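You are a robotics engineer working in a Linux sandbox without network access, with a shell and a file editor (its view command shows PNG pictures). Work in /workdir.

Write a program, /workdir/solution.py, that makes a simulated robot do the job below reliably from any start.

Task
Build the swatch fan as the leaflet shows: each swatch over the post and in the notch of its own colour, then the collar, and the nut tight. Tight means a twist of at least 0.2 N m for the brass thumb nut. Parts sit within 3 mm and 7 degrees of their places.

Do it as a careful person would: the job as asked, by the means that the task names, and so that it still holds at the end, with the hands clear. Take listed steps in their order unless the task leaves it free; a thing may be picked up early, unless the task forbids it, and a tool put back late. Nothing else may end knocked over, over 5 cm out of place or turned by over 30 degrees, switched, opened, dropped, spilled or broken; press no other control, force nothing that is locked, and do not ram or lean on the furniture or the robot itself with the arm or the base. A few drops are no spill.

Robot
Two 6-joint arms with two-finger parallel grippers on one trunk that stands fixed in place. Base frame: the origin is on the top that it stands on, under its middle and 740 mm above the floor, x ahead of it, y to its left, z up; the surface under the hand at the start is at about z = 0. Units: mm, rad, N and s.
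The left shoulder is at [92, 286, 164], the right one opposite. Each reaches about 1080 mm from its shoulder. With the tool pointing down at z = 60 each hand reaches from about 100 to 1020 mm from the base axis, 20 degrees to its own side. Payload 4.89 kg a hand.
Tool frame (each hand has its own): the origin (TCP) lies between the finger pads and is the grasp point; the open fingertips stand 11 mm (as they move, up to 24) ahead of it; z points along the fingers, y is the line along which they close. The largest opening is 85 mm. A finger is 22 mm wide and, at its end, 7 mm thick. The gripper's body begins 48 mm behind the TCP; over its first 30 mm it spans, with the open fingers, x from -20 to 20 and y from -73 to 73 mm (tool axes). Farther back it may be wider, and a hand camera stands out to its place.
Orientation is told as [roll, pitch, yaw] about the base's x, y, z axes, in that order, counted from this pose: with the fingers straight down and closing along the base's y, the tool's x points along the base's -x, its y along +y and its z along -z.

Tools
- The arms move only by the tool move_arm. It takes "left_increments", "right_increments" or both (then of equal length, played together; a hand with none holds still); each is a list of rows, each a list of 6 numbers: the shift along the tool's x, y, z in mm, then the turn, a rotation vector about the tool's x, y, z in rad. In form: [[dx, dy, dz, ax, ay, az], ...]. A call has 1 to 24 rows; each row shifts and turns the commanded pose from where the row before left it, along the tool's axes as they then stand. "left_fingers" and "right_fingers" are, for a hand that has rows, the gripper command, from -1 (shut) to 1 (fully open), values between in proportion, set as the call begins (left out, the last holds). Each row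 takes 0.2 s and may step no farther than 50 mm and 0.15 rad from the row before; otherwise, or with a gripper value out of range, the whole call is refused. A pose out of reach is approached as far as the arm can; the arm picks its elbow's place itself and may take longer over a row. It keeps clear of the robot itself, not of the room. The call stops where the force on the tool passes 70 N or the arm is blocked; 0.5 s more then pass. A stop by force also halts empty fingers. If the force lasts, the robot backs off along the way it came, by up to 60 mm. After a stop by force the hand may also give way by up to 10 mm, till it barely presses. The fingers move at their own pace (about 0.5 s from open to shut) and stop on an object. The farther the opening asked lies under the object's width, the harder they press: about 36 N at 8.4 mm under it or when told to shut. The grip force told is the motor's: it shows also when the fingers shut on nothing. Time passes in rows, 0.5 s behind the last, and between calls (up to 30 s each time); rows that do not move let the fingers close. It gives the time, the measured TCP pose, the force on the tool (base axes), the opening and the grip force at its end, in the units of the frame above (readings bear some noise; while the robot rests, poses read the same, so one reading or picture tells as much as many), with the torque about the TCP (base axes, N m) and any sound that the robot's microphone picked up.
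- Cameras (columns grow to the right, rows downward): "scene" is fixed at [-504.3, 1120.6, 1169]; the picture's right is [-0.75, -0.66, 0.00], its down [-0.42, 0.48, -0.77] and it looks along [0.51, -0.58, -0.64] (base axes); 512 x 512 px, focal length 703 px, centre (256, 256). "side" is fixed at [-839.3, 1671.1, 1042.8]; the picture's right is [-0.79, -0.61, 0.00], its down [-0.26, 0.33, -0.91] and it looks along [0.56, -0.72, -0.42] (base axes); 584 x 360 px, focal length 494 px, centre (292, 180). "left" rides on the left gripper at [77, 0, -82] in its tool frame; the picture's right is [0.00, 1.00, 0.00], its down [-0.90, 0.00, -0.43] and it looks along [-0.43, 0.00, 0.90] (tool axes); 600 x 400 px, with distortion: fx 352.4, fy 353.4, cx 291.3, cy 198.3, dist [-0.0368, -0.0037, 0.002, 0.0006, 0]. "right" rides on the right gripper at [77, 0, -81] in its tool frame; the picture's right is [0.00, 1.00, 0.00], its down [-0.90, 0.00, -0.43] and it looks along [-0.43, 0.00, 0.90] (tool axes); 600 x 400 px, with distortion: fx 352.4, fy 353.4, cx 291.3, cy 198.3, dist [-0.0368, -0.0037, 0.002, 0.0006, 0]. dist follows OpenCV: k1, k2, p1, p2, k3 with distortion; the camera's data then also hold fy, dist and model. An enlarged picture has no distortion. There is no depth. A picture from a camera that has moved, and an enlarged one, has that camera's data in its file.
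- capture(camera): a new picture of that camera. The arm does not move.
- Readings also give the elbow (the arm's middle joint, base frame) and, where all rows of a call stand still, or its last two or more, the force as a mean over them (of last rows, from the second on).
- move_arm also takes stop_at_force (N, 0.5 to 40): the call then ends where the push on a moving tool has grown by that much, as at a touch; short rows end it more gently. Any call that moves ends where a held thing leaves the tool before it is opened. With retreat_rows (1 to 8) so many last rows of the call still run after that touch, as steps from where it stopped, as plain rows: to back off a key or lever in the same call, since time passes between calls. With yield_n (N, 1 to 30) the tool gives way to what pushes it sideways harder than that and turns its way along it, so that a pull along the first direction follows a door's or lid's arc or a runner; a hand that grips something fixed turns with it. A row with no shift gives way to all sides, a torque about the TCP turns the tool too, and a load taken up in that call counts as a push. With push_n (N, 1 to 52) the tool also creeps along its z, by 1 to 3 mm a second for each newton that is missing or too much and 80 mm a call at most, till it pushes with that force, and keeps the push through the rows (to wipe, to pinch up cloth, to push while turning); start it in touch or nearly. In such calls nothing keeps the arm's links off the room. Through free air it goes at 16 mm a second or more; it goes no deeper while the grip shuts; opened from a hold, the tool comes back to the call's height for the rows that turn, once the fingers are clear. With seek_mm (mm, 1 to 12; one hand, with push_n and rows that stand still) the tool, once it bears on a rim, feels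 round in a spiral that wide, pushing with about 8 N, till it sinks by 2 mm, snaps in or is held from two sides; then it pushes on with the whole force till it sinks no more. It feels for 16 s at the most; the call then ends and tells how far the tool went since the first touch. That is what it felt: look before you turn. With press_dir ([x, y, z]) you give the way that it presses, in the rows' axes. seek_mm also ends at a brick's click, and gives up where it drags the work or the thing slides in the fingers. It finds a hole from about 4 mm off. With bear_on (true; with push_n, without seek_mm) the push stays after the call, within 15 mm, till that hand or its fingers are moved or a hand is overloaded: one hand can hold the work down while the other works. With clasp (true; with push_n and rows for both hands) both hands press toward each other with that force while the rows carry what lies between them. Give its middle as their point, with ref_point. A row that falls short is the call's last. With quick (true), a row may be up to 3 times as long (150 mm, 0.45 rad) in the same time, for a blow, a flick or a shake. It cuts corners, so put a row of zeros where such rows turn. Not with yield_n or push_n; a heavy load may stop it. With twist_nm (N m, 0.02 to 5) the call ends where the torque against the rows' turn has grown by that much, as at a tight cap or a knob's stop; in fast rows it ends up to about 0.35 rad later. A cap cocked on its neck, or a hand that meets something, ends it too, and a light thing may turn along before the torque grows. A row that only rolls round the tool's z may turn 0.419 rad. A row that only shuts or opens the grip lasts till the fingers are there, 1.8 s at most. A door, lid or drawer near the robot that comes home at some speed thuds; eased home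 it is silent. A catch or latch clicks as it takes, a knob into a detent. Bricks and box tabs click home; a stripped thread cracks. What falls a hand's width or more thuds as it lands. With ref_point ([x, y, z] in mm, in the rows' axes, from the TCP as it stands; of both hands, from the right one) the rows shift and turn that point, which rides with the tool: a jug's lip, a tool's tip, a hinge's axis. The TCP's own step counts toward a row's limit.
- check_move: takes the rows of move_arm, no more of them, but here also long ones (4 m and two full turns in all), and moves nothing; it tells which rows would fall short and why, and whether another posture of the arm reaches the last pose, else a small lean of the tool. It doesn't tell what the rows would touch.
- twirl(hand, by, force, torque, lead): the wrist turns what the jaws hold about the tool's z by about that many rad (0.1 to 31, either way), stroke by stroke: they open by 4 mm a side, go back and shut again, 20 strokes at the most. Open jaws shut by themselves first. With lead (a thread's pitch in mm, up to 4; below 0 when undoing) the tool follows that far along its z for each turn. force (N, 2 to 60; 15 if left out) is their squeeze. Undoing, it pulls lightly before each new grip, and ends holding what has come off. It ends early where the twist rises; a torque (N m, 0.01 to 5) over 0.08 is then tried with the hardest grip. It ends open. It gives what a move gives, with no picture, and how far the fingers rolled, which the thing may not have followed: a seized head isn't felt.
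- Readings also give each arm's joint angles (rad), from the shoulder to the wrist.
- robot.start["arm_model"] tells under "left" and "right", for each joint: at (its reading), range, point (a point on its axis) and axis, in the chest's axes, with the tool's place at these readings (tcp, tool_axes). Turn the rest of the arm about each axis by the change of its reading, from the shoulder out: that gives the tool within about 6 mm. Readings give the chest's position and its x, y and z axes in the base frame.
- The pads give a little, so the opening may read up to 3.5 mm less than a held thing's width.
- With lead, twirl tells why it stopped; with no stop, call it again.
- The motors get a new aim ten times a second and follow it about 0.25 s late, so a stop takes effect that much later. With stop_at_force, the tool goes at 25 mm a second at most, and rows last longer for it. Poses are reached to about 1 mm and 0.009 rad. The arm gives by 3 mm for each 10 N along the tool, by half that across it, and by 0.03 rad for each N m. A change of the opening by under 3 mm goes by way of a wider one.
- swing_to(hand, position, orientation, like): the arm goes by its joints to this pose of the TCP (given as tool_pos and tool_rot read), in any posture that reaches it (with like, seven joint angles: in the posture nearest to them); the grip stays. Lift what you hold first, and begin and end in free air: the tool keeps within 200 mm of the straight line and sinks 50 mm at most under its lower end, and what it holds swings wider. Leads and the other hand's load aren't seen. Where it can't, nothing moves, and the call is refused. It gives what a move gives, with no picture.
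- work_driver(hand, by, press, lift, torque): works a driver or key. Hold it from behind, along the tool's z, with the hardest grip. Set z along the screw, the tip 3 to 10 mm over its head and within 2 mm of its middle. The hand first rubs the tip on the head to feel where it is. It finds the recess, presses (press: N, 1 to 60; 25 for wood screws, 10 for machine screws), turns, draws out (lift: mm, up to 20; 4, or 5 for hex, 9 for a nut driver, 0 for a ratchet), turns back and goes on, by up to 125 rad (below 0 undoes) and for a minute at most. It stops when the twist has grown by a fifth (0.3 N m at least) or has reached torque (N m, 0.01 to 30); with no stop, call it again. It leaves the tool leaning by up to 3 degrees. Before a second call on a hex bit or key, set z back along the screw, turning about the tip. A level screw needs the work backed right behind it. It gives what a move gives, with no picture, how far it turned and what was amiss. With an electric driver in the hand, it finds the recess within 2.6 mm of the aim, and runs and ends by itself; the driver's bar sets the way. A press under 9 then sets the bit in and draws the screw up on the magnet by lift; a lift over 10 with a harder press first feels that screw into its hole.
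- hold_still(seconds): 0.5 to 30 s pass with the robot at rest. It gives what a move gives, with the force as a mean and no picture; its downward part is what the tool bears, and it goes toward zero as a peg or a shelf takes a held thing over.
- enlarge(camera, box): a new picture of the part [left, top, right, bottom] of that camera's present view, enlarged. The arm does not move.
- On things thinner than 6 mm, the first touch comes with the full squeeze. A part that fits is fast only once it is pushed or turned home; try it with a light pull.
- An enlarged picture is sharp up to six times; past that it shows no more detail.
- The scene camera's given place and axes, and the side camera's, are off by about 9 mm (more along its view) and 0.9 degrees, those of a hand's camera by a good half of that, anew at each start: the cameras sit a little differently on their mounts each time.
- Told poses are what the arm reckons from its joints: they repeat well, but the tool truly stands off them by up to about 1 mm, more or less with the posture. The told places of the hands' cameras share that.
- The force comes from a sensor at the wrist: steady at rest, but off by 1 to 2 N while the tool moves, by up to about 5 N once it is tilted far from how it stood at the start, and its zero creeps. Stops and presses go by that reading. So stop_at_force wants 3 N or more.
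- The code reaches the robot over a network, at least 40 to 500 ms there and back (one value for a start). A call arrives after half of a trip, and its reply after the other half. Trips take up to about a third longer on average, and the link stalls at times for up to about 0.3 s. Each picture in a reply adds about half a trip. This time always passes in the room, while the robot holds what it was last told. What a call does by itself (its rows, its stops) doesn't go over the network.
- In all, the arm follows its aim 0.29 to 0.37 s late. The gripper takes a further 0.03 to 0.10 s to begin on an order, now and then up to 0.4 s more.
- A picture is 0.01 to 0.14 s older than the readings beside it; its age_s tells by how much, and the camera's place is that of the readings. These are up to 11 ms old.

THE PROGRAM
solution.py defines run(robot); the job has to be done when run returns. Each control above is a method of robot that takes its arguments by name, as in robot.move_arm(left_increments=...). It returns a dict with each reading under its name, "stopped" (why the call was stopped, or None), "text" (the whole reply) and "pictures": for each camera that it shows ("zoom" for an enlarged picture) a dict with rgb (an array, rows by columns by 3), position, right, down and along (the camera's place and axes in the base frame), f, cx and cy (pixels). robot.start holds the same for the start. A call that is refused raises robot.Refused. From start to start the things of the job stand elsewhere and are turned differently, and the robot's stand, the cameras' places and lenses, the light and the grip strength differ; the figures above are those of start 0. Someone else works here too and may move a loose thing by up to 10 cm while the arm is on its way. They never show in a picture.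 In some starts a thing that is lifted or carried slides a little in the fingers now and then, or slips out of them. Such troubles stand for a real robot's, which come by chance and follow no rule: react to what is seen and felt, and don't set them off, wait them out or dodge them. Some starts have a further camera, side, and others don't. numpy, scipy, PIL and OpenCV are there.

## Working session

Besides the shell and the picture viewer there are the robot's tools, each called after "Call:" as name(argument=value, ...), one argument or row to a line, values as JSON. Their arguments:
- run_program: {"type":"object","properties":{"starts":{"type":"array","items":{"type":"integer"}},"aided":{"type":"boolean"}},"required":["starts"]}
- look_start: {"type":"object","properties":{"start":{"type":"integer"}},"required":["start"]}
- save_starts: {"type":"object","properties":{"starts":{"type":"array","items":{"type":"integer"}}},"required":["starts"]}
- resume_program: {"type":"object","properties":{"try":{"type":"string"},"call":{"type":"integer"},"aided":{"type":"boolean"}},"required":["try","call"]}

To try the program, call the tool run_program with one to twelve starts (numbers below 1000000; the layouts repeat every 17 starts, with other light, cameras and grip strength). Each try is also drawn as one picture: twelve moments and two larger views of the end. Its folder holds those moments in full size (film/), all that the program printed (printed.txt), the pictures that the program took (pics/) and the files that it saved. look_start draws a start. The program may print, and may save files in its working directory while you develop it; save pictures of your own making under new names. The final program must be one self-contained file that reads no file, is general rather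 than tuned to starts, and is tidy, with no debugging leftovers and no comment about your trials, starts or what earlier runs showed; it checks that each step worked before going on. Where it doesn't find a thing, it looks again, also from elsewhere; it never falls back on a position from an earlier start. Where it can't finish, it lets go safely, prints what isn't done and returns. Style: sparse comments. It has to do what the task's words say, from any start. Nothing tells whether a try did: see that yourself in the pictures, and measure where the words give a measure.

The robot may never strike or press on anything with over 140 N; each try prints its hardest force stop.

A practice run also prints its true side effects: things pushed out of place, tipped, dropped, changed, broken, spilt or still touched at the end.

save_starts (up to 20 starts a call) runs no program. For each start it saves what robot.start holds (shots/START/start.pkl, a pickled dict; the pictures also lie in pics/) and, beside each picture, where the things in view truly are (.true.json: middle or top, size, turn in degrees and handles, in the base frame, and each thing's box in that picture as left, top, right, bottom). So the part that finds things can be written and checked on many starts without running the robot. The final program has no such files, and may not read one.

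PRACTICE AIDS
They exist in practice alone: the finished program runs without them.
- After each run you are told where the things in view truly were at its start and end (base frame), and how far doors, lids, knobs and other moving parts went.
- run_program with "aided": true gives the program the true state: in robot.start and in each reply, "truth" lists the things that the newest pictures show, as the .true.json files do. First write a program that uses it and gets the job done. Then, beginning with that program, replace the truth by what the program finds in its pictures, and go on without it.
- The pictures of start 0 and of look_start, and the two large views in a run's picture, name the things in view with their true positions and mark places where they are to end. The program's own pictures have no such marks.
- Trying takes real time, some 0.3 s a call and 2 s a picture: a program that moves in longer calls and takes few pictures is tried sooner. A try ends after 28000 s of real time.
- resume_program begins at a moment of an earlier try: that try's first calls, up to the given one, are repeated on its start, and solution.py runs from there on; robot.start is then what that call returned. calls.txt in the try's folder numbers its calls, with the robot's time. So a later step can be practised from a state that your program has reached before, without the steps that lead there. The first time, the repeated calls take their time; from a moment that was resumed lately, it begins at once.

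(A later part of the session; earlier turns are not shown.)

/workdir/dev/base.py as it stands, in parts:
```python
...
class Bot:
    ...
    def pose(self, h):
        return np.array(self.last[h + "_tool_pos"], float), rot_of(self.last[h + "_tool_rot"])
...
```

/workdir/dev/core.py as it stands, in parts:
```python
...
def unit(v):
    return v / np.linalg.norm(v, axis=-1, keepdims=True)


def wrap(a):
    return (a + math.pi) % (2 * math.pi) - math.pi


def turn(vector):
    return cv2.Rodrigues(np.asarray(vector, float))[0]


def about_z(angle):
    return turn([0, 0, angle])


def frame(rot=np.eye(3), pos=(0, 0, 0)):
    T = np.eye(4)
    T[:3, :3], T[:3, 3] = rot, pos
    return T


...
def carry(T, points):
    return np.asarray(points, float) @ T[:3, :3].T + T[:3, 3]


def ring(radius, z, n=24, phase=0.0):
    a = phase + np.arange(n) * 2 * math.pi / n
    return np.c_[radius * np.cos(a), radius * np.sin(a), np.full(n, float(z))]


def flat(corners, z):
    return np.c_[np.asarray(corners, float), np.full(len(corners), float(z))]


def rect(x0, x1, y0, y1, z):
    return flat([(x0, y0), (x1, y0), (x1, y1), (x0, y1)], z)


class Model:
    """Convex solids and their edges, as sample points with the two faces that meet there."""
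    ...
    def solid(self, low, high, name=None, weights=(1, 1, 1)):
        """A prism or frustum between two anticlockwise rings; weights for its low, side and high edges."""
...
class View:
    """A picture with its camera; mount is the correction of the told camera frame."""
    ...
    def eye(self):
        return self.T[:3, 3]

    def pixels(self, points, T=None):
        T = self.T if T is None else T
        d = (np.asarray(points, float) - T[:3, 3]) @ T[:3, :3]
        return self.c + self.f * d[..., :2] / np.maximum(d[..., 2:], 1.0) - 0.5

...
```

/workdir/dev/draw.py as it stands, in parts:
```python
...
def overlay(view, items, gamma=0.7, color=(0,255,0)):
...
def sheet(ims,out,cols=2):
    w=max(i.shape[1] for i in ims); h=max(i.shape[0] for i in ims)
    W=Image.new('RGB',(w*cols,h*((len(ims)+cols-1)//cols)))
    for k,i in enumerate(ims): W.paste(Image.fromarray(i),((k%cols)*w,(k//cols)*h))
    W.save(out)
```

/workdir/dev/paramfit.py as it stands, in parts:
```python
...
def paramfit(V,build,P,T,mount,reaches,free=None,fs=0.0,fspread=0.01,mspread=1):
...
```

View /workdir/pics/a.png

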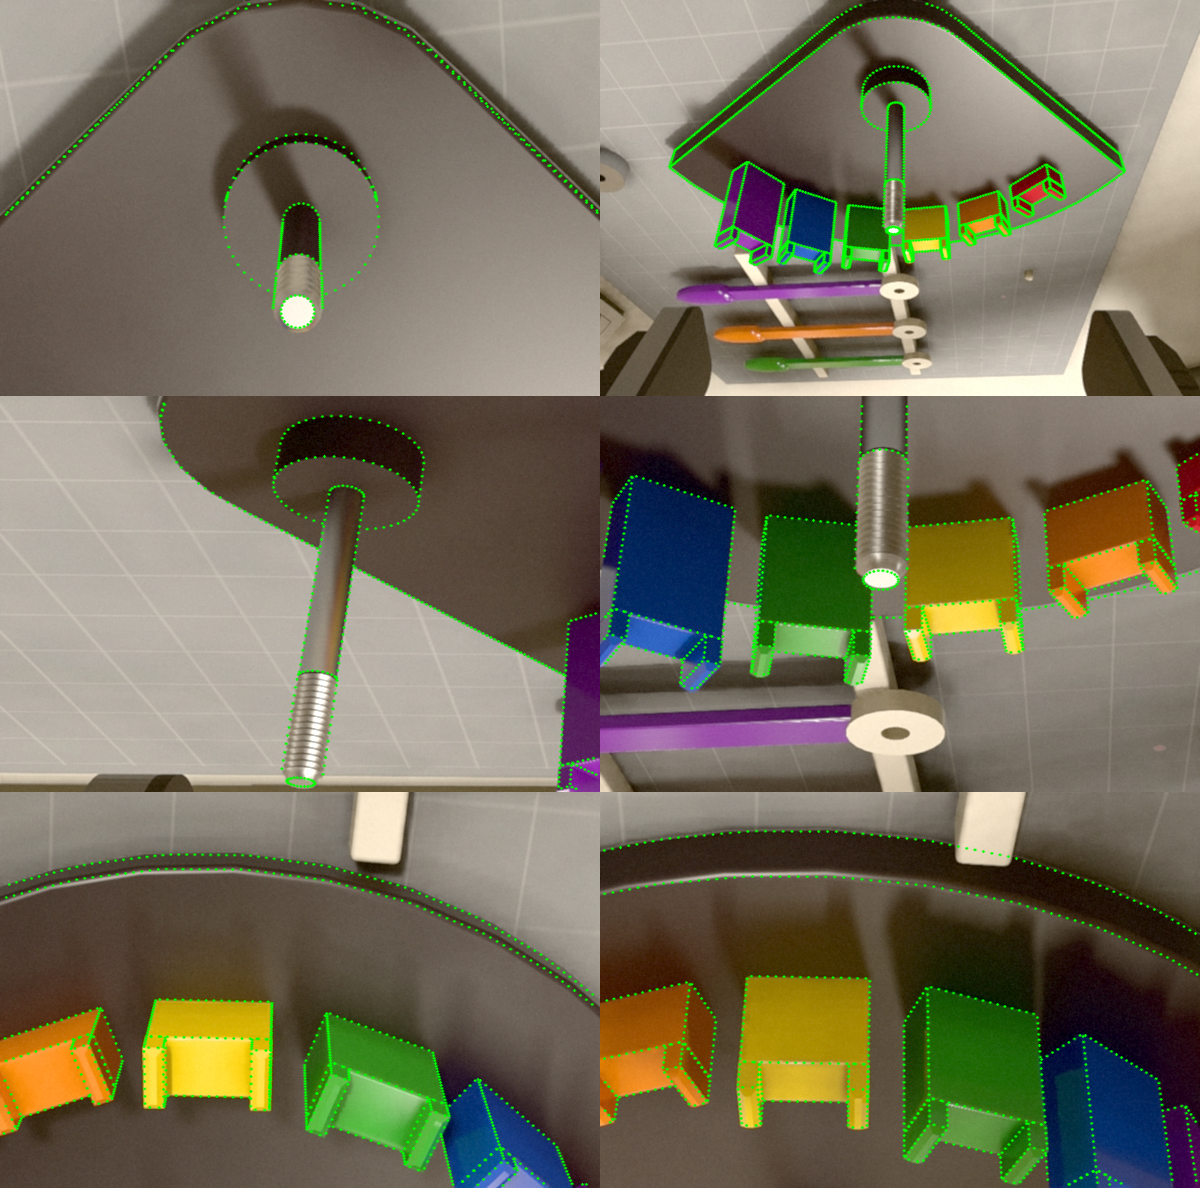

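```bash
cd /workdir; cat > dev/arm.py <<'EOF'
DOWN = np.diag([-1.0, 1.0, -1.0])
WRIST, SIDEWAYS, TWIST_LIMIT = 242.0, 133.3, 3.0
SAFE_Z = 165.0
TIPS = [0, 22, 43, 64, 85], [24.0, 23.6, 21.6, 17.6, 11.0]


def tool_rot(yaw, pitch=0.0):
    return about_z(yaw) @ turn([0, pitch, 0]) @ DOWN


def lean_of(axis):
    """The shortest turn that takes straight up to this axis."""
    v = np.cross(UP, axis)
    return v / max(np.linalg.norm(v), 1e-9) * math.atan2(np.linalg.norm(v), axis[2])


def lean_and_yaw(rot):
    lean = lean_of(-rot[:, 2])
    level = turn(-lean) @ rot @ DOWN
    return lean, math.atan2(level[1, 0], level[0, 0])


def rotvec(rot):
    return Rotation.from_matrix(rot).as_rotvec()


def shifted(T, by):
    return frame(T[:3, :3], T[:3, 3] + by)


class Trouble(Exception):
    pass


class Arm:
    def __init__(self, robot, side):
        self.robot, self.side = robot, side
        self.sign = 1.0 if side == "right" else -1.0
        start = robot.start
        self.base = np.array(start["arm_model"][side]["point"][0]) + start["chest position"]
        self.read(start)
        self.aim = self.pose.copy()
        self.camera = np.linalg.inv(self.pose) @ View(start["pictures"][side]).told
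        self.lens = View(start["pictures"][side])
        self.mount = np.eye(4)
        self.calibrated = False

    def read(self, reply):
        side = self.side
        rot = Rotation.from_euler("xyz", reply[side + "_tool_rot"]).as_matrix() @ DOWN
        self.pose = frame(rot, reply[side + "_tool_pos"])
        self.width = reply[side + "_width"]
        self.force = np.array(reply[side + "_force"])
        self.moment = np.array(reply[side + "_moment"])
        self.reply = reply

    def heading(self, T):
        d = (T[:3, 3] - WRIST * T[:3, 2] - self.base)[:2]
        return math.atan2(d[1], d[0]) - self.sign * math.asin(min(1.0, SIDEWAYS / np.linalg.norm(d)))

    def twist(self, T):
        return wrap(lean_and_yaw(T[:3, :3])[1] - self.heading(T))

    def span(self, T):
        """How far the wrist stands from the base axis, and from the shoulder."""
        d = T[:3, 3] - WRIST * T[:3, 2] - self.base
        radius = np.linalg.norm(d[:2])
        return radius, math.hypot(math.sqrt(max(radius ** 2 - SIDEWAYS ** 2, 0)) - 100, d[2])

    def reaches(self, T):
        radius, stretch = self.span(T)
        return radius > 215 and stretch < 790 and abs(self.twist(T)) < TWIST_LIMIT

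    def play(self, poses, step=45.0, rest=1, **options):
        rows, at = [], self.aim
        for T in poses:
            shift, spin = T[:3, 3] - at[:3, 3], rotvec(at[:3, :3].T @ T[:3, :3])
            most = 0.4 if np.linalg.norm(spin[:2]) < 1e-6 and not shift.any() else 0.14
            n = max(1, math.ceil(np.linalg.norm(shift) / step), math.ceil(np.linalg.norm(spin) / most))
            rows += [np.r_[(at[:3, :3] @ turn(spin * i / n)).T @ shift / n, spin / n].tolist() for i in range(n)]
            at = T
        rows += [[0.0] * 6] * rest
        for i in range(0, len(rows), 24):
            self.read(self.robot.move_arm(**{self.side + "_increments": rows[i:i + 24]}, **options))
            if self.reply["stopped"]:
                break
        short = np.linalg.norm(self.pose[:3, 3] - at[:3, 3]) > 6 or \
            np.linalg.norm(rotvec(self.pose[:3, :3].T @ at[:3, :3])) > 0.05
        done = not (short or self.reply["stopped"])
        self.aim = at.copy() if done else self.pose.copy()
        return done

    def path(self, a, b):
        """A straight way that bows round the arm's own base and unwinds the wrist within its range."""
        (lean_a, _), (lean_b, _) = lean_and_yaw(a[:3, :3]), lean_and_yaw(b[:3, :3])
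        twist_a, twist_b = self.twist(a), self.twist(b)
        radii = [np.linalg.norm((T[:3, 3] - self.base)[:2]) for T in (a, b)]
        effort = abs(twist_b - twist_a + self.heading(b) - self.heading(a)) + np.linalg.norm(lean_b - lean_a)
        n = max(1, math.ceil(max(np.linalg.norm(b[:3, 3] - a[:3, 3]) / 42, effort / 0.13)))
        poses = []
        for s in np.arange(1, n) / n:
            p = a[:3, 3] + s * (b[:3, 3] - a[:3, 3])
            d = (p - self.base)[:2]
            p[:2] = self.base[:2] + unit(d) * max(np.linalg.norm(d), min(300, radii[0] + s * (radii[1] - radii[0])))
            lean = turn(lean_a + s * (lean_b - lean_a))
            yaw = self.heading(frame(lean @ DOWN, p)) + twist_a + s * (twist_b - twist_a)
            poses.append(frame(lean @ tool_rot(yaw), p))
        return poses + [b]

    def travel(self, T, level=SAFE_Z, **options):
        a, b = (shifted(P, UP * max(0.0, level - P[2, 3])) for P in (self.aim, T))
        return self.play([a] + self.path(a, b) + [T], rest=2, **options)

    def fingers(self, width):
        self.play([], rest=3, **{self.side + "_fingers": float(np.clip(width / 42.5 - 1, -1, 1))})

    def finger_cover(self, pose):
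        cover, half, tip = Model(50), self.width / 2, np.interp(self.width, *TIPS)
        for s in (-1, 1):
            for x, out, z0, z1 in ((11.6, 8.5, tip - 39, tip + 0.5), (13.0, 16, tip - 39, tip - 15), (20, 75, -70, tip - 36)):
                y = sorted((s * (half - 0.3), s * (half + out)))
                cover.solid(rect(-x, x, *y, z0), rect(-x, x, *y, z1), weights=(0, 0, 0))
        return Model().add(cover, pose)

    def look(self, points=None, margin=0.0, most=6.0):
        """A picture of the whole view, or enlarged on these points."""
        if points is None:
            pic = self.robot.capture(camera=self.side)["pictures"][self.side]
        else:
            points = np.atleast_2d(points)
            T = self.pose @ self.camera @ self.mount
            px = self.lens.pixels(points, T)
            pad = margin * self.lens.f[0] / np.linalg.norm(points.mean(0) - T[:3, 3])
            half = np.max((np.ptp(px, axis=0) / 2 + pad) / self.lens.size)
            half = self.lens.size * np.clip(half, 0.5 / most, 0.5)
            mid = np.clip((px.min(0) + px.max(0)) / 2, half, self.lens.size - half)
            box = [int(round(v)) for v in np.r_[mid - half, mid + half]]
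            pic = self.robot.enlarge(camera=self.side, box=box)["pictures"]["zoom"]
        view = View(pic, self.mount)
        self.pose = view.told @ np.linalg.inv(self.camera)
        view.tool, view.cover = self.pose, self.finger_cover(self.pose)
        view.pic = pic
        return view

    def viewpoint(self, target, distance, yaw, pitch=0.0, off=(0.0, 0.0)):
        rot = tool_rot(yaw, pitch)
        camera = self.camera @ self.mount
        sight = unit(camera[:3, :3] @ [off[0], off[1], 1.0])
        return frame(rot, np.asarray(target, float) - rot @ (camera[:3, 3] + distance * sight))
EOF
cat > solution.py <<'EOF'
import pickle
for f in ("core","arm"): exec(open(f"/workdir/dev/{f}.py").read())
def run(robot):
    np.set_printoptions(precision=2, suppress=True)
    truth={t["name"]:t for t in robot.start["truth"]}
    out=[]
    arms={s:Arm(robot,s) for s in ("left","right")}
    for side,other in (("right","left"),("left","right")):
        a,o=arms[side],arms[other]
        print(o.travel(frame(tool_rot(0),[330,-o.sign*500,220])))
        def shot(tag,pts,margin):
            v=a.look(pts,margin); z=dict(v.pic); z.update(tag=tag,side=side,tool=v.tool,width=a.width); out.append(z)
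        st=truth["swatch stand"]; c=np.array(st["centre"]); d=about_z(math.radians(st["yaw"]))@[0,1,0]
        post=c-36.5*d; mid=post+40*d-[0,0,10]
        h=a.heading(frame(DOWN,mid))
        for tw,pitch,dist in [(0,0,300),(0,0,190),(1.4,0.3,200),(2.8,0,200),(2.0,-0.55,220),(-1.4,-0.55,220),(-1.4,0.3,260),(-2.8,0,200),(0,-0.55,220)]:
            T=a.viewpoint(mid,dist,h+tw,pitch); ok=a.reaches(T) and a.travel(T,level=130); print(side,tw,pitch,dist,T[:3,3],ok,a.reply["stopped"])
            if ok:
                shot("all",mid,85); shot("post",[post+[0,0,34],post-[0,0,25]],14)
        name="red swatch" if side=="right" else "purple swatch"
        hub=np.array(truth[name]["centre"])+[-61,0,2]; h=a.heading(frame(DOWN,hub))
        for tw,pitch,dist in [(0,0,150),(2.0,-0.5,190),(-2.0,0,150),(-1.0,-0.6,180)]:
            T=a.viewpoint(hub,dist,h+tw,pitch); ok=a.reaches(T) and a.travel(T,level=120); print(side,tw,pitch,dist,T[:3,3],ok,a.reply["stopped"])
            if ok: shot("hub",hub,16); shot("swatch",[hub,hub+[130,0,0]],16)
        name="brass thumb nut" if side=="right" else "steel collar"
        hub=np.array(truth[name]["centre"]); h=a.heading(frame(DOWN,hub))
        for tw,pitch,dist in [(0,0,150),(2.0,-0.5,190),(-2.0,0,150),(-1.0,-0.6,180)]:
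            T=a.viewpoint(hub,dist,h+tw,pitch); ok=a.reaches(T) and a.travel(T,level=120); print(side,tw,pitch,dist,T[:3,3],ok,a.reply["stopped"])
            if ok: shot(name.split()[-1],hub,16)
        a.travel(frame(tool_rot(0),[350,-a.sign*500,220]))
        for w in (85,43,22,0):
            a.fingers(w); shot("fingers",carry(a.pose,[[0,w/2,24],[0,-w/2,-15]]),15)
        a.fingers(85)
    pickle.dump(out,open("views.pkl","wb"))
EOF
python3 -c "
import pickle; s=pickle.load(open('shots/0/start.pkl','rb')); print(list(s.keys()))"
```

```text
['stopped', 'text', 't', 'left_tool_pos', 'left_tool_rot', 'left_force', 'left_moment', 'left_width', 'left_gripper_force', 'left_joint angles', 'left_elbow', 'right_tool_pos', 'right_tool_rot', 'right_force', 'right_moment', 'right_width', 'right_gripper_force', 'right_joint angles', 'right_elbow', 'chest position', 'chest axes', 'pictures', 'arm_model']
```

Call:
run_program(
  starts=[10,13],
  aided=true,
)

```text
start 10: the program ran to its end; ended at 196 s after 120 calls; force stops 0; side effects: none; picture: runs/006_start10/film.png
truly, at the start (base frame, mm): swatch stand middle [323.0, -2.0, 40.0], turned 31.0 degrees; red swatch middle [399.0, -170.0, 18.0], turned -90.0 degrees; orange swatch middle [399.0, 270.0, 18.0], turned -90.0 degrees; yellow swatch middle [399.0, -290.0, 18.0], turned -90.0 degrees; green swatch middle [399.0, 330.0, 18.0], turned -90.0 degrees; blue swatch middle [399.0, -230.0, 18.0], turned -90.0 degrees; purple swatch middle [399.0, 210.0, 18.0], turned -90.0 degrees; steel collar middle [154.0, 116.0, 4.0], turned 57.0 degrees; brass thumb nut middle [184.0, -264.0, 7.0], turned -50.0 degrees; swatch fan leaflet middle [640.0, -15.0, 133.0], turned -89.0 degrees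; grey work board middle [368.0, 20.0, 8.0], turned -90.0 degrees
truly, at the end (base frame, mm): swatch stand middle [323.0, -2.0, 40.0], turned 31.0 degrees; red swatch middle [399.0, -170.0, 18.0], turned -90.0 degrees; orange swatch middle [399.0, 270.0, 18.0], turned -90.0 degrees; yellow swatch middle [399.0, -290.0, 18.0], turned -90.0 degrees; green swatch middle [399.0, 330.0, 18.0], turned -90.0 degrees; blue swatch middle [399.0, -230.0, 18.0], turned -90.0 degrees; purple swatch middle [399.0, 210.0, 18.0], turned -90.0 degrees; steel collar middle [154.0, 116.0, 4.0], turned 57.0 degrees; brass thumb nut middle [184.0, -264.0, 7.0], turned -50.0 degrees; grey work board middle [368.0, 20.0, 8.0], turned -90.0 degrees; folded purple t-shirt middle [272.0, 808.0, 29.0], turned -89.0 degrees; folded purple t-shirt middle [279.0, 811.0, 9.0], turned -91.0 degrees
True
right 0 0 300 [282.91 -33.58 218.36] True None
right 0 0 190 [317.91  -1.55 119.12] True None
right 1.4 0.3 200 [309.57  18.4  126.26] True None
right 2.8 0 200 [329.12   3.98 128.14] True None
right 2.0 -0.55 220 [390.45 -28.56 120.12] True None
right -1.4 -0.55 220 [261.8   47.27 120.12] True None
right -1.4 0.3 260 [331.1   -6.13 185.62] True None
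right -2.8 0 200 [325.46   8.32 128.14] True None
right 0 -0.55 220 [265.5  -49.67 120.12] True None
right 0 0 150 [ 350.12 -165.     73.03] True None
right 2.0 -0.5 190 [ 370.93 -202.64   96.22] True None
right -2.0 0 150 [ 337.51 -183.1    73.03] True None
right -1.0 -0.6 180 [ 301.82 -143.09   86.2 ] True None
right 0 0 150 [ 196.87 -261.52   60.03] False None
right 2.0 -0.5 190 [ 209.75 -302.56   83.22] False None
right -2.0 0 150 [ 180.9  -276.74   60.03] False None
right -1.0 -0.6 180 [ 153.92 -230.41   73.2 ] False stopped in row 20 (right hand): the arm was blocked (forearm on something outside); the commanded pose is now the measured one
False
left 0 0 300 [283.29  36.48 219.69] True None
left 0 0 190 [318.3    4.61 120.4 ] True None
left 1.4 0.3 200 [337.28  14.38 127.61] True None
left 2.8 0 200 [324.75  -7.16 129.43] True None
left 2.0 -0.55 220 [297.22 -71.45 121.02] True None
left -1.4 -0.55 220 [362.89  64.92 121.02] True None
left -1.4 0.3 260 [315.17  -9.68 186.98] True None
left -2.8 0 200 [329.11  -3.09 129.43] True None
left 0 -0.55 220 [265.3   52.95 121.02] True None
left 0 0 150 [350.42 207.53  74.3 ] True None
left 2.0 -0.5 190 [345.56 163.25  97.14] True None
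left -2.0 0 150 [330.58 199.73  74.3 ] True None
left -1.0 -0.6 180 [324.29 254.09  87.01] True None
left 0 0 150 [163.   107.09  58.3 ] True None
left 2.0 -0.5 190 [134.52  72.83  81.14] True None
left -2.0 0 150 [142.15 111.53  58.3 ] True None
left -1.0 -0.6 180 [166.89 160.34  71.01] False None

start 13: the program ran to its end; ended at 204 s after 124 calls; force stops 0; side effects: none; picture: runs/006_start13/film.png
truly, at the start (base frame, mm): swatch stand middle [414.0, -83.0, 40.0], turned -69.0 degrees; red swatch middle [393.0, -278.0, 18.0], turned -92.0 degrees; orange swatch middle [405.0, 162.0, 18.0], turned -92.0 degrees; yellow swatch middle [390.0, -398.0, 18.0], turned -92.0 degrees; green swatch middle [406.0, 222.0, 18.0], turned -92.0 degrees; blue swatch middle [392.0, -338.0, 18.0], turned -92.0 degrees; purple swatch middle [403.0, 102.0, 18.0], turned -92.0 degrees; steel collar middle [237.0, -46.0, 10.0], turned -91.0 degrees; brass thumb nut middle [206.0, -251.0, 10.0], turned -68.0 degrees; swatch fan leaflet middle [643.0, -52.0, 133.0], turned -91.0 degrees; grey work board middle [367.0, -87.0, 8.0], turned -92.0 degrees
truly, at the end (base frame, mm): swatch stand middle [414.0, -83.0, 40.0], turned -69.0 degrees; red swatch middle [393.0, -278.0, 18.0], turned -92.0 degrees; orange swatch middle [405.0, 162.0, 18.0], turned -92.0 degrees; yellow swatch middle [390.0, -398.0, 18.0], turned -92.0 degrees; green swatch middle [406.0, 222.0, 18.0], turned -92.0 degrees; blue swatch middle [392.0, -338.0, 18.0], turned -92.0 degrees; purple swatch middle [403.0, 102.0, 18.0], turned -92.0 degrees; steel collar middle [237.0, -46.0, 10.0], turned -91.0 degrees; brass thumb nut middle [206.0, -251.0, 10.0], turned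 -68.0 degrees; folded purple t-shirt middle [272.0, 708.0, 29.0], turned -89.0 degrees; folded purple t-shirt middle [279.0, 711.0, 9.0], turned -91.0 degrees
True
right 0 0 300 [ 372.14 -104.94  218.42] True None
right 0 0 190 [413.94 -83.1  119.05] True None
right 1.4 0.3 200 [410.33 -61.42 126.02] True None
right 2.8 0 200 [425.1  -80.98 128.08] True None
right 2.0 -0.55 220 [ 476.15 -127.75  120.43] True None
right -1.4 -0.55 220 [372.1  -22.22 120.43] True None
right -1.4 0.3 260 [425.44 -91.75 185.41] True None
right -2.8 0 200 [422.86 -76.21 128.08] True None
right 0 -0.55 220 [ 350.93 -116.14  120.43] True None
right 0 0 150 [ 345.56 -277.26   72.91] True None
right 2.0 -0.5 190 [ 352.06 -319.2    96.43] True None
right -2.0 0 150 [ 327.03 -290.64   72.91] True None
right -1.0 -0.6 180 [ 307.02 -241.06   86.44] True None
right 0 0 150 [ 219.19 -247.76   62.91] True None
right 2.0 -0.5 190 [ 233.35 -287.77   86.43] False None
right -2.0 0 150 [ 203.46 -264.34   62.91] False None
right -1.0 -0.6 180 [ 174.6  -219.34   76.44] True None
True
left 0 0 300 [378.29 -45.5  224.17] True None
left 0 0 190 [413.38 -77.16 124.84] True None
left 1.4 0.3 200 [433.2  -68.2  132.26] True None
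left 2.8 0 200 [421.43 -91.15 133.87] True None
left 2.0 -0.55 220 [ 392.56 -157.63  124.1 ] True None
left -1.4 -0.55 220 [460.54 -14.69 124.1 ] True None
left -1.4 0.3 260 [411.4  -92.56 191.64] True None
left -2.8 0 200 [426.44 -86.41 133.87] True None
left 0 -0.55 220 [358.54 -27.7  124.1 ] True None
left 0 0 150 [352.11  97.06  78.72] True None
left 2.0 -0.5 190 [336.28  51.62 100.38] True None
left -2.0 0 150 [333.3   94.86  78.72] True None
left -1.0 -0.6 180 [340.59 151.81  89.89] True None
left 0 0 150 [244.3  -54.57  68.72] True None
left 2.0 -0.5 190 [211.65 -89.91  90.38] False None
left -2.0 0 150 [226.17 -49.07  68.72] True None
left -1.0 -0.6 180 [255.59   0.24  79.89] True None
```

View /workdir/runs/006_start10/film.png

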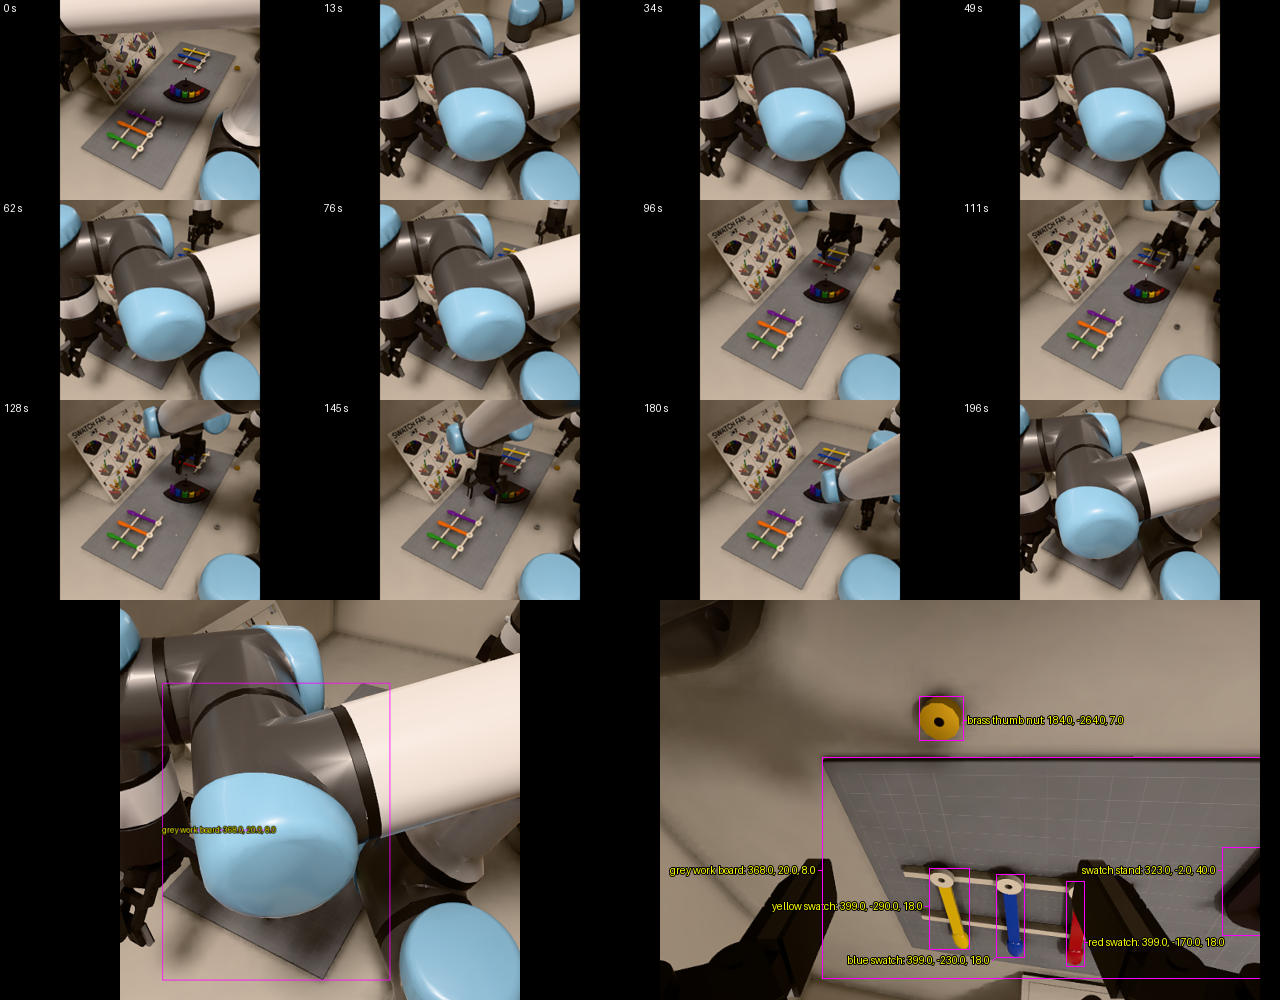

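```bash
cd /workdir; grep -n -i -v "enlarge" runs/006_start10/calls.txt | sed -n 18,34p | cut -c1-250; ls runs/006_start10/film
```

```text
42:42 70.0 s move_arm
45:45 75.7 s move_arm
46:46 76.6 s move_arm
47:47 81.1 s move_arm
48:48 82.9 s move_arm
49:49 84.2 s move_arm
51:51 85.9 s move_arm
53:53 87.5 s move_arm
55:55 89.1 s move_arm
57:57 91.3 s move_arm
58:58 92.2 s move_arm
59:59 96.1 s move_arm
62:62 98.4 s move_arm
65:65 102.9 s move_arm
68:68 107.4 s move_arm
71:71 111.3 s move_arm
74:74 117.0 s move_arm
00_0s.png
01_13s.png
02_34s.png
03_49s.png
04_62s.png
05_76s.png
06_96s.png
07_111s.png
08_128s.png
09_145s.png
10_180s.png
11_196s.png
```

```bash
cd /workdir; cat > dev/fit3.py <<'EOF'
import sys; sys.path.insert(0,'dev')
from paramfit import *
P0=dict(plate=10,boss=18,bossr=12,thr=51,top=68,postr=2.8,thrr=3.0,topr=2,cham=1.0,r0=72,r1=82,w=9.7,gap=6.7,floor0=17.5,pitch=5,wall=5,ang=20,R=104.5,ca=65.6,ar=30,ax=-1.2,rim=0.8)
def build(p):
    m=Model(); m.step=1.5
    ca=np.radians(p['ca'])
    arc=[(p['R']*np.cos(a),p['R']*np.sin(a)) for a in np.linspace(-ca,ca,19)]
    C=np.array(arc[-1])-[p['ax'],0]; t=np.arctan2(C[1],C[0])+np.arccos(p['ar']/np.linalg.norm(C))
    back=[(p['ax']+p['ar']*np.cos(a),p['ar']*np.sin(a)) for a in np.linspace(t,2*np.pi-t,7)]
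    m.solid(flat(arc+back,0),flat(arc+back,10-p['rim']),weights=(0.03,0.03,0.03))
    m.solid(ring(p['bossr'],p['plate']),ring(p['bossr'],p['boss']))
    m.solid(ring(p['postr'],p['boss']),ring(p['postr'],p['thr']),weights=(1,1,0))
    m.solid(ring(p['thrr'],p['thr']),ring(p['thrr'],p['top']-p['cham']),weights=(1,1,0))
    m.solid(ring(p['thrr'],p['top']-p['cham']),ring(p['topr'],p['top']),weights=(0,0,1))
    for k in range(6):
        T=frame(about_z(np.radians((2.5-k)*p['ang']))); z=p['floor0']+k*p['pitch']
        m.solid(carry(T,rect(p['r0'],p['r1'],-p['w'],p['w'],p['plate'])),carry(T,rect(p['r0'],p['r1'],-p['w'],p['w'],z)),weights=(1,1,0.3))
        for a,b in ((-p['w'],-p['gap']),(p['gap'],p['w'])):
            m.solid(carry(T,rect(p['r0'],p['r1'],a,b,z)),carry(T,rect(p['r0'],p['r1'],a,b,z+p['wall'])),weights=(0,0.5,0.1))
    return m
ST={10:(323,-2,31),13:(414,-83,-69)}
def start_pose(s):
    x,y,a=ST[s]; R=about_z(np.radians(a+90)); return frame(R,np.array([x,y,6.])-36.5*R[:,0])
if __name__=='__main__':
  for s in (10,13):
    A=pickle.load(open(f'runs/006_start{s}/views.pkl','rb'))
    for side in ('right','left'):
        V=[v for v in A if v['side']==side and v['tag'] in('all','post')]
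        print('==',s,side,start_pose(s)[:3,3])
        P,T,mount,vs,m=paramfit(V,build,P0,start_pose(s),np.eye(4),(6,5,4,3,2),free=['plate'],fspread=1e-5)
        P,T,mount,vs,m=paramfit(V,build,P0,T,mount,(1.5,1,.6,.4,.3,.3),free=[k for k in P0 if k not in('plate',)])
        pickle.dump((T,mount),open(f'dev/cal_{s}_{side}.pkl','wb'))
  sheet([overlay(vs[i],[(m,T)]) for i in (0,2,4,5,8,9)],'pics/a.png')
EOF
time python3 dev/fit3.py | grep -v " med "
```

```text
== 10 right [341.799 -33.287   6.   ]
{'plate': 10.13, 'boss': 18.0, 'bossr': 12.0, 'thr': 51.0, 'top': 68.0, 'postr': 2.8, 'thrr': 3.0, 'topr': 2.0, 'cham': 1.0, 'r0': 72.0, 'r1': 82.0, 'w': 9.7, 'gap': 6.7, 'floor0': 17.5, 'pitch': 5.0, 'wall': 5.0, 'ang': 20.0, 'R': 104.5, 'ca': 65.6, 'ar': 30.0, 'ax': -1.2, 'rim': 0.8}
T [341.126 -32.47    6.942] [-0.    -0.002  2.115] [-0.001 -0.002  1.   ]
mount [-0.405  1.444 -7.45 ] [ 0.21  -0.254 -0.015] fs -6.341266894707471e-10
[[0.0, -0.01, -0.0], [-0.0, -0.0, 0.0], [0.01, 0.0, -0.0], [-0.0, 0.01, -0.0], [-0.01, -0.01, 0.0], [0.01, 0.01, 0.0], [0.0, -0.01, 0.0], [-0.0, -0.0, 0.0], [-0.01, 0.01, -0.0]]
{'plate': 10.0, 'boss': 17.65, 'bossr': 11.95, 'thr': 50.92, 'top': 67.37, 'postr': 2.83, 'thrr': 3.02, 'topr': 2.02, 'cham': 1.0, 'r0': 71.31, 'r1': 81.21, 'w': 9.5, 'gap': 6.71, 'floor0': 16.81, 'pitch': 5.0, 'wall': 4.84, 'ang': 19.97, 'R': 103.62, 'ca': 65.81, 'ar': 30.1, 'ax': -1.23, 'rim': 0.75}
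T [340.923 -32.14    7.357] [-0.001 -0.001  2.115] [-0.001 -0.001  1.   ]
mount [-0.69   1.539 -4.956] [ 0.223 -0.183 -0.026] fs -0.0021130941283666925
[[0.0, -0.03, -0.01], [-0.01, 0.01, 0.0], [0.03, 0.02, 0.0], [-0.02, 0.04, -0.0], [-0.02, -0.03, 0.01], [0.02, 0.01, 0.01], [0.0, -0.02, 0.0], [0.02, -0.01, 0.0], [-0.02, 0.02, -0.02]]
== 10 left [341.799 -33.287   6.   ]
{'plate': 10.33, 'boss': 18.0, 'bossr': 12.0, 'thr': 51.0, 'top': 68.0, 'postr': 2.8, 'thrr': 3.0, 'topr': 2.0, 'cham': 1.0, 'r0': 72.0, 'r1': 82.0, 'w': 9.7, 'gap': 6.7, 'floor0': 17.5, 'pitch': 5.0, 'wall': 5.0, 'ang': 20.0, 'R': 104.5, 'ca': 65.6, 'ar': 30.0, 'ax': -1.2, 'rim': 0.8}
T [341.94  -33.36    5.611] [-0.001  0.     2.118] [-0.001  0.001  1.   ]
mount [ 3.619 -1.782 -9.117] [-0.27   0.277  0.29 ] fs -3.2324404845220357e-09
[[-0.0, -0.0, 0.0], [0.0, 0.0, 0.0], [-0.0, -0.0, -0.0], [0.0, 0.0, 0.0], [-0.0, 0.0, -0.0], [-0.0, -0.0, 0.0], [0.0, -0.0, -0.0], [0.0, 0.0, 0.0], [-0.0, -0.0, -0.0]]
{'plate': 10.0, 'boss': 17.85, 'bossr': 12.06, 'thr': 51.12, 'top': 67.81, 'postr': 2.87, 'thrr': 3.04, 'topr': 2.04, 'cham': 1.0, 'r0': 72.09, 'r1': 82.02, 'w': 9.69, 'gap': 6.79, 'floor0': 17.12, 'pitch': 4.97, 'wall': 4.8, 'ang': 19.99, 'R': 104.69, 'ca': 65.87, 'ar': 30.74, 'ax': -0.94, 'rim': 0.57}
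T [341.933 -33.318   5.846] [ 0.    -0.001  2.118] [-0.    -0.001  1.   ]
mount [ 3.702 -1.706 -9.163] [-0.256  0.262  0.281] fs -0.0007473521263273328
[[0.01, -0.02, 0.01], [0.03, 0.01, 0.0], [-0.02, -0.03, 0.0], [0.01, 0.03, 0.01], [-0.02, 0.01, -0.0], [-0.01, 0.01, -0.0], [0.03, -0.01, 0.0], [-0.01, 0.01, 0.0], [-0.02, -0.0, -0.03]]
== 13 right [379.924 -96.08    6.   ]
{'plate': 10.25, 'boss': 18.0, 'bossr': 12.0, 'thr': 51.0, 'top': 68.0, 'postr': 2.8, 'thrr': 3.0, 'topr': 2.0, 'cham': 1.0, 'r0': 72.0, 'r1': 82.0, 'w': 9.7, 'gap': 6.7, 'floor0': 17.5, 'pitch': 5.0, 'wall': 5.0, 'ang': 20.0, 'R': 104.5, 'ca': 65.6, 'ar': 30.0, 'ax': -1.2, 'rim': 0.8}
T [378.133 -95.918   6.901] [0.001 0.003 0.363] [ 0.003 -0.     1.   ]
mount [ 4.401 -0.23  -3.723] [-0.098 -0.261  0.199] fs -2.1018494326605676e-08
[[-0.0, -0.0, -0.0], [-0.0, -0.0, -0.0], [0.01, 0.01, -0.0], [0.0, 0.0, -0.0], [-0.01, -0.02, -0.0], [0.01, 0.01, 0.0], [-0.01, -0.01, -0.0], [-0.0, 0.01, -0.0], [-0.0, 0.0, 0.0]]
{'plate': 10.0, 'boss': 17.86, 'bossr': 12.01, 'thr': 51.35, 'top': 67.82, 'postr': 2.89, 'thrr': 3.02, 'topr': 2.0, 'cham': 1.0, 'r0': 71.71, 'r1': 81.66, 'w': 9.7, 'gap': 6.75, 'floor0': 17.0, 'pitch': 4.93, 'wall': 5.13, 'ang': 19.98, 'R': 104.06, 'ca': 65.79, 'ar': 30.27, 'ax': -1.21, 'rim': 0.52}
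T [378.245 -95.887   7.085] [0.001 0.001 0.362] [ 0.001 -0.001  1.   ]
mount [ 4.432 -0.067 -3.587] [-0.057 -0.274  0.227] fs 0.002566090626465964
[[-0.0, -0.02, -0.01], [-0.01, -0.01, -0.01], [0.03, 0.03, -0.0], [-0.01, -0.03, 0.01], [-0.02, -0.02, 0.0], [0.04, 0.01, 0.03], [-0.01, -0.01, 0.0], [-0.0, 0.04, -0.02], [-0.01, 0.01, -0.01]]
== 13 left [379.924 -96.08    6.   ]
{'plate': 10.34, 'boss': 18.0, 'bossr': 12.0, 'thr': 51.0, 'top': 68.0, 'postr': 2.8, 'thrr': 3.0, 'topr': 2.0, 'cham': 1.0, 'r0': 72.0, 'r1': 82.0, 'w': 9.7, 'gap': 6.7, 'floor0': 17.5, 'pitch': 5.0, 'wall': 5.0, 'ang': 20.0, 'R': 104.5, 'ca': 65.6, 'ar': 30.0, 'ax': -1.2, 'rim': 0.8}
T [379.023 -96.052   4.617] [0.002 0.002 0.365] [ 0.002 -0.002  1.   ]
mount [  0.763  -1.74  -17.014] [-0.179 -0.362 -0.207] fs -4.374851816080883e-08
[[-0.0, -0.0, 0.0], [0.0, -0.0, 0.0], [-0.0, 0.0, -0.0], [0.02, 0.01, -0.0], [-0.02, 0.01, 0.0], [0.01, 0.0, -0.01], [0.0, -0.0, -0.0], [0.0, -0.0, -0.0], [-0.01, -0.01, 0.01]]
{'plate': 10.0, 'boss': 17.7, 'bossr': 11.94, 'thr': 51.04, 'top': 67.64, 'postr': 2.83, 'thrr': 3.01, 'topr': 2.05, 'cham': 1.0, 'r0': 71.49, 'r1': 81.2, 'w': 9.72, 'gap': 6.68, 'floor0': 16.88, 'pitch': 4.91, 'wall': 5.06, 'ang': 19.95, 'R': 103.62, 'ca': 65.75, 'ar': 30.27, 'ax': -1.25, 'rim': 0.49}
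T [379.393 -95.888   4.858] [ 0.003 -0.     0.365] [ 0.    -0.003  1.   ]
mount [  0.77   -1.562 -16.55 ] [-0.149 -0.351 -0.229] fs 0.0058753036695983795
[[-0.0, -0.01, 0.0], [0.01, 0.0, 0.0], [0.0, 0.01, 0.0], [0.03, 0.02, -0.0], [-0.05, 0.01, -0.0], [0.01, -0.0, -0.01], [0.01, 0.0, -0.0], [0.01, 0.0, -0.01], [-0.02, -0.03, 0.01]]
real	0m46.519s
user	0m50.911s
sys	0m0.709s
```

```bash
cd /workdir; cat > dev/fit4.py <<'EOF'
import sys; sys.path.insert(0,'dev')
from paramfit import *
from fit3 import P0,build
P0.update(thr=51.2,floor0=17.1,wall=4.95,gap=6.75,R=104.7,ca=65.8,ar=30.6,ax=-1.0,rim=0.6,postr=2.85,thrr=3.02,topr=2.03)
for s in (10,13):
    A=pickle.load(open(f'runs/006_start{s}/views.pkl','rb'))
    for side in ('right','left'):
        V=[v for v in A if v['side']==side and v['tag'] in('all','post')]
        T,mount=pickle.load(open(f'dev/cal_{s}_{side}.pkl','rb'))
        print('==',s,side)
        for fsp in (0.01,1e-6):
            P,T1,mount1,vs,m=paramfit(V,build,P0,T,mount,(1.5,1,1,.6,.6,.6,.4,.4,.4,.3,.3,.3),free=['rim'],fspread=fsp)
            if fsp>1e-3: pickle.dump((T1,mount1,vs[0].f[0]/V[0]['f']),open(f'dev/cal2_{s}_{side}.pkl','wb'))
EOF
time python3 dev/fit4.py | grep -v "^{\|^\[\[" | awk '/ med /{l=$0;next}{if(l)print l; l=""; print}'
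```

```text
== 10 right
0.3 med 0.121
T [341.148 -32.411   7.118] [ 0.    -0.003  2.116] [-0.001 -0.002  1.   ]
mount [-0.625  1.42  -6.024] [ 0.185 -0.205 -0.064] fs -0.007815214520654814
0.3 med 0.129
T [341.135 -32.431   7.092] [ 0.    -0.004  2.115] [-0.001 -0.003  1.   ]
mount [-0.452  1.543 -7.586] [ 0.221 -0.25  -0.033] fs -4.772696619570029e-09
== 10 left
0.3 med 0.077
T [341.919 -33.248   5.749] [ 0.002 -0.002  2.119] [ 0.    -0.002  1.   ]
mount [ 3.661 -1.648 -9.214] [-0.248  0.27   0.256] fs -0.0005046345466107112
0.3 med 0.077
T [341.919 -33.248   5.749] [ 0.002 -0.002  2.119] [ 0.    -0.002  1.   ]
mount [ 3.666 -1.649 -9.326] [-0.248  0.269  0.256] fs -3.454432192063139e-10
== 13 right
0.3 med 0.098
T [378.105 -96.02    6.987] [-0.     0.002  0.362] [0.002 0.001 1.   ]
mount [ 4.465 -0.178 -3.108] [-0.088 -0.283  0.192] fs -0.003761912404456687
0.3 med 0.1
T [378.105 -96.022   6.967] [-0.     0.002  0.362] [0.002 0.001 1.   ]
mount [ 4.466 -0.105 -3.866] [-0.066 -0.283  0.19 ] fs -4.025986748083152e-09
== 13 left
0.3 med 0.108
T [379.137 -96.029   4.676] [0.002 0.001 0.367] [ 0.001 -0.002  1.   ]
mount [  0.728  -1.618 -16.109] [-0.16  -0.339 -0.257] fs -0.0034851879094001245
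0.3 med 0.107
T [379.132 -96.034   4.707] [0.002 0.001 0.367] [ 0.001 -0.002  1.   ]
mount [  0.803  -1.595 -16.922] [-0.157 -0.357 -0.262] fs -2.6690079276790873e-09
real	0m52.616s
user	1m2.384s
sys	0m1.227s
```

```bash
cd /workdir; cat > dev/reg.py <<'EOF'
import sys,pickle; sys.path.insert(0,'dev')
from core import *
np.set_printoptions(precision=3,suppress=True,linewidth=160)
for s in (10,13):
  A=pickle.load(open(f'runs/006_start{s}/views.pkl','rb'))
  for i in range(len(A)-1):
    a,b=A[i],A[i+1]
    if (a['tag'],b['tag'])==('hub','swatch'): a,b=b,a
    elif (a['tag'],b['tag'])!=('all','post'): continue
    va,vb=View(a),View(b)
    g=np.stack(np.meshgrid(np.arange(600.),np.arange(396.)),-1)
    px=(g+0.5-vb.c)/vb.f*va.f+va.c-0.5
    ia=cv2.remap(cv2.cvtColor(va.rgb,cv2.COLOR_RGB2GRAY).astype(np.float32),px[...,0].astype(np.float32),px[...,1].astype(np.float32),cv2.INTER_CUBIC)
    k=vb.f[0]/va.f[0]
    ib=cv2.GaussianBlur(cv2.cvtColor(vb.rgb,cv2.COLOR_RGB2GRAY).astype(np.float32),(0,0),0.6*k)
    W=np.eye(2,3,dtype=np.float32)
    try: cc,W=cv2.findTransformECC(ib,ia,W,cv2.MOTION_AFFINE,(3,100,1e-6),None,5)
    except Exception as e: continue
    print(s,a['side'],'z %.2f %.2f'%(va.f[0]/352,vb.f[0]/352),'cc %.3f'%cc,'shift(px of wide)',(W@[300,198,1]-[300,198])/k,'scale',W[0,0].round(4),W[1,1].round(4),'dpose',(a['position']-b['position']),np.degrees(cv2.Rodrigues(va.T[:3,:3].T@vb.T[:3,:3])[0].ravel()))
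EOF
python3 dev/reg.py | head -30
```

```text
10 right z 1.97 5.90 cc 0.997 shift(px of wide) [0.022 0.099] scale 1.0001 1.0007 dpose [0. 0. 0.] [ 0.004 -0.003  0.006]
10 right z 1.22 3.64 cc 0.999 shift(px of wide) [0.063 0.077] scale 0.9997 1.0003 dpose [0. 0. 0.] [-0.003  0.     0.002]
10 right z 1.29 5.87 cc 0.991 shift(px of wide) [0.112 0.203] scale 0.9982 1.0042 dpose [0. 0. 0.] [-0.002 -0.002  0.005]
10 right z 1.29 3.83 cc 0.998 shift(px of wide) [-0.088  0.053] scale 1.0 0.9965 dpose [0. 0. 0.] [-0.    -0.001  0.002]
10 right z 1.43 2.70 cc 0.998 shift(px of wide) [0.159 0.183] scale 1.0003 0.9995 dpose [ 0.  -0.1  0. ] [ 0.007  0.003 -0.005]
10 right z 1.43 3.32 cc 0.996 shift(px of wide) [0.012 0.209] scale 0.9991 1.0008 dpose [0. 0. 0.] [ 0.003  0.002 -0.   ]
10 right z 1.70 5.91 cc 0.995 shift(px of wide) [0.174 0.192] scale 1.0013 1.0017 dpose [ 0.  -0.1  0.1] [-0.005  0.002 -0.   ]
10 right z 1.29 3.62 cc 0.998 shift(px of wide) [-0.063  0.061] scale 1.0003 1.0017 dpose [0.1 0.  0. ] [ 0.002  0.004 -0.006]
10 right z 1.43 2.91 cc 0.997 shift(px of wide) [0.04  0.059] scale 0.9999 1.0012 dpose [0. 0. 0.] [ 0.003 -0.006  0.004]
10 right z 1.54 5.29 cc 0.997 shift(px of wide) [-0.061  0.198] scale 1.0026 1.0031 dpose [0.  0.  0.1] [-0.    -0.003 -0.001]
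10 right z 1.56 5.92 cc 0.996 shift(px of wide) [0.22  0.241] scale 1.002 1.0016 dpose [0. 0. 0.] [ 0.002 -0.002 -0.002]
10 right z 1.50 5.29 cc 0.997 shift(px of wide) [0.061 0.301] scale 1.0044 1.0044 dpose [0. 0. 0.] [-0.    -0.001  0.003]
10 right z 3.35 5.92 cc 0.875 shift(px of wide) [ 9.153 -2.291] scale 0.8414 0.9929 dpose [0. 0. 0.] [-0.004  0.001 -0.003]
10 left z 1.97 5.58 cc 0.992 shift(px of wide) [-0.022  0.176] scale 1.0023 0.999 dpose [ 0.   0.  -0.1] [ 0.001  0.006 -0.003]
10 left z 1.22 3.31 cc 0.991 shift(px of wide) [0.067 0.275] scale 1.0009 0.9996 dpose [ 0.   0.  -0.1] [-0.005  0.     0.002]
10 left z 1.29 5.72 cc 0.988 shift(px of wide) [0.147 0.342] scale 1.0048 0.997 dpose [0. 0. 0.] [-0.002 -0.005  0.002]
10 left z 1.29 4.32 cc 0.990 shift(px of wide) [0.165 0.041] scale 1.0004 1.0001 dpose [0. 0. 0.] [ 0.003 -0.001  0.002]
10 left z 1.43 2.75 cc 0.997 shift(px of wide) [0.139 0.208] scale 0.9998 1.0 dpose [0. 0. 0.] [ 0.005 -0.    -0.001]
10 left z 1.43 3.13 cc 0.997 shift(px of wide) [0.179 0.16 ] scale 0.9986 1.0013 dpose [0. 0. 0.] [-0.     0.002 -0.001]
10 left z 1.69 5.92 cc 0.995 shift(px of wide) [0.08  0.316] scale 1.0042 1.0029 dpose [0. 0. 0.] [-0.003  0.003  0.   ]
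10 left z 1.29 4.15 cc 0.994 shift(px of wide) [0.114 0.122] scale 1.0038 1.0028 dpose [0. 0. 0.] [ 0.     0.001 -0.002]
10 left z 1.43 3.35 cc 0.995 shift(px of wide) [0.114 0.244] scale 0.9996 1.0004 dpose [0. 0. 0.] [-0.001  0.002  0.002]
10 left z 1.52 5.29 cc 0.995 shift(px of wide) [0.104 0.038] scale 1.0022 1.0005 dpose [0.  0.  0.1] [0.003 0.003 0.   ]
10 left z 1.78 5.92 cc 0.799 shift(px of wide) [-9.027  0.234] scale 0.7662 0.9992 dpose [0. 0. 0.] [0. 0. 0.]
10 left z 1.23 5.22 cc 0.990 shift(px of wide) [0.098 0.302] scale 1.0018 1.0012 dpose [-0.1  0.   0.1] [0. 0. 0.]
10 left z 2.28 6.00 cc 0.694 shift(px of wide) [ 2.685 -0.318] scale 0.9516 0.9488 dpose [0. 0. 0.] [ 0.001  0.001 -0.007]
13 right z 1.96 5.91 cc 0.983 shift(px of wide) [-0.009  0.078] scale 1.0002 0.9978 dpose [0. 0. 0.] [ 0.002 -0.001  0.005]
13 right z 1.23 4.14 cc 0.988 shift(px of wide) [0.097 0.168] scale 0.9983 0.9996 dpose [0.  0.1 0. ] [-0.002 -0.001  0.   ]
13 right z 1.29 5.82 cc 0.992 shift(px of wide) [0.088 0.04 ] scale 0.9993 0.9985 dpose [0. 0. 0.] [-0.001 -0.003  0.005]
13 right z 1.30 3.56 cc 0.997 shift(px of wide) [0.05  0.204] scale 0.9994 0.9991 dpose [0. 0. 0.] [0. 0. 0.]
```

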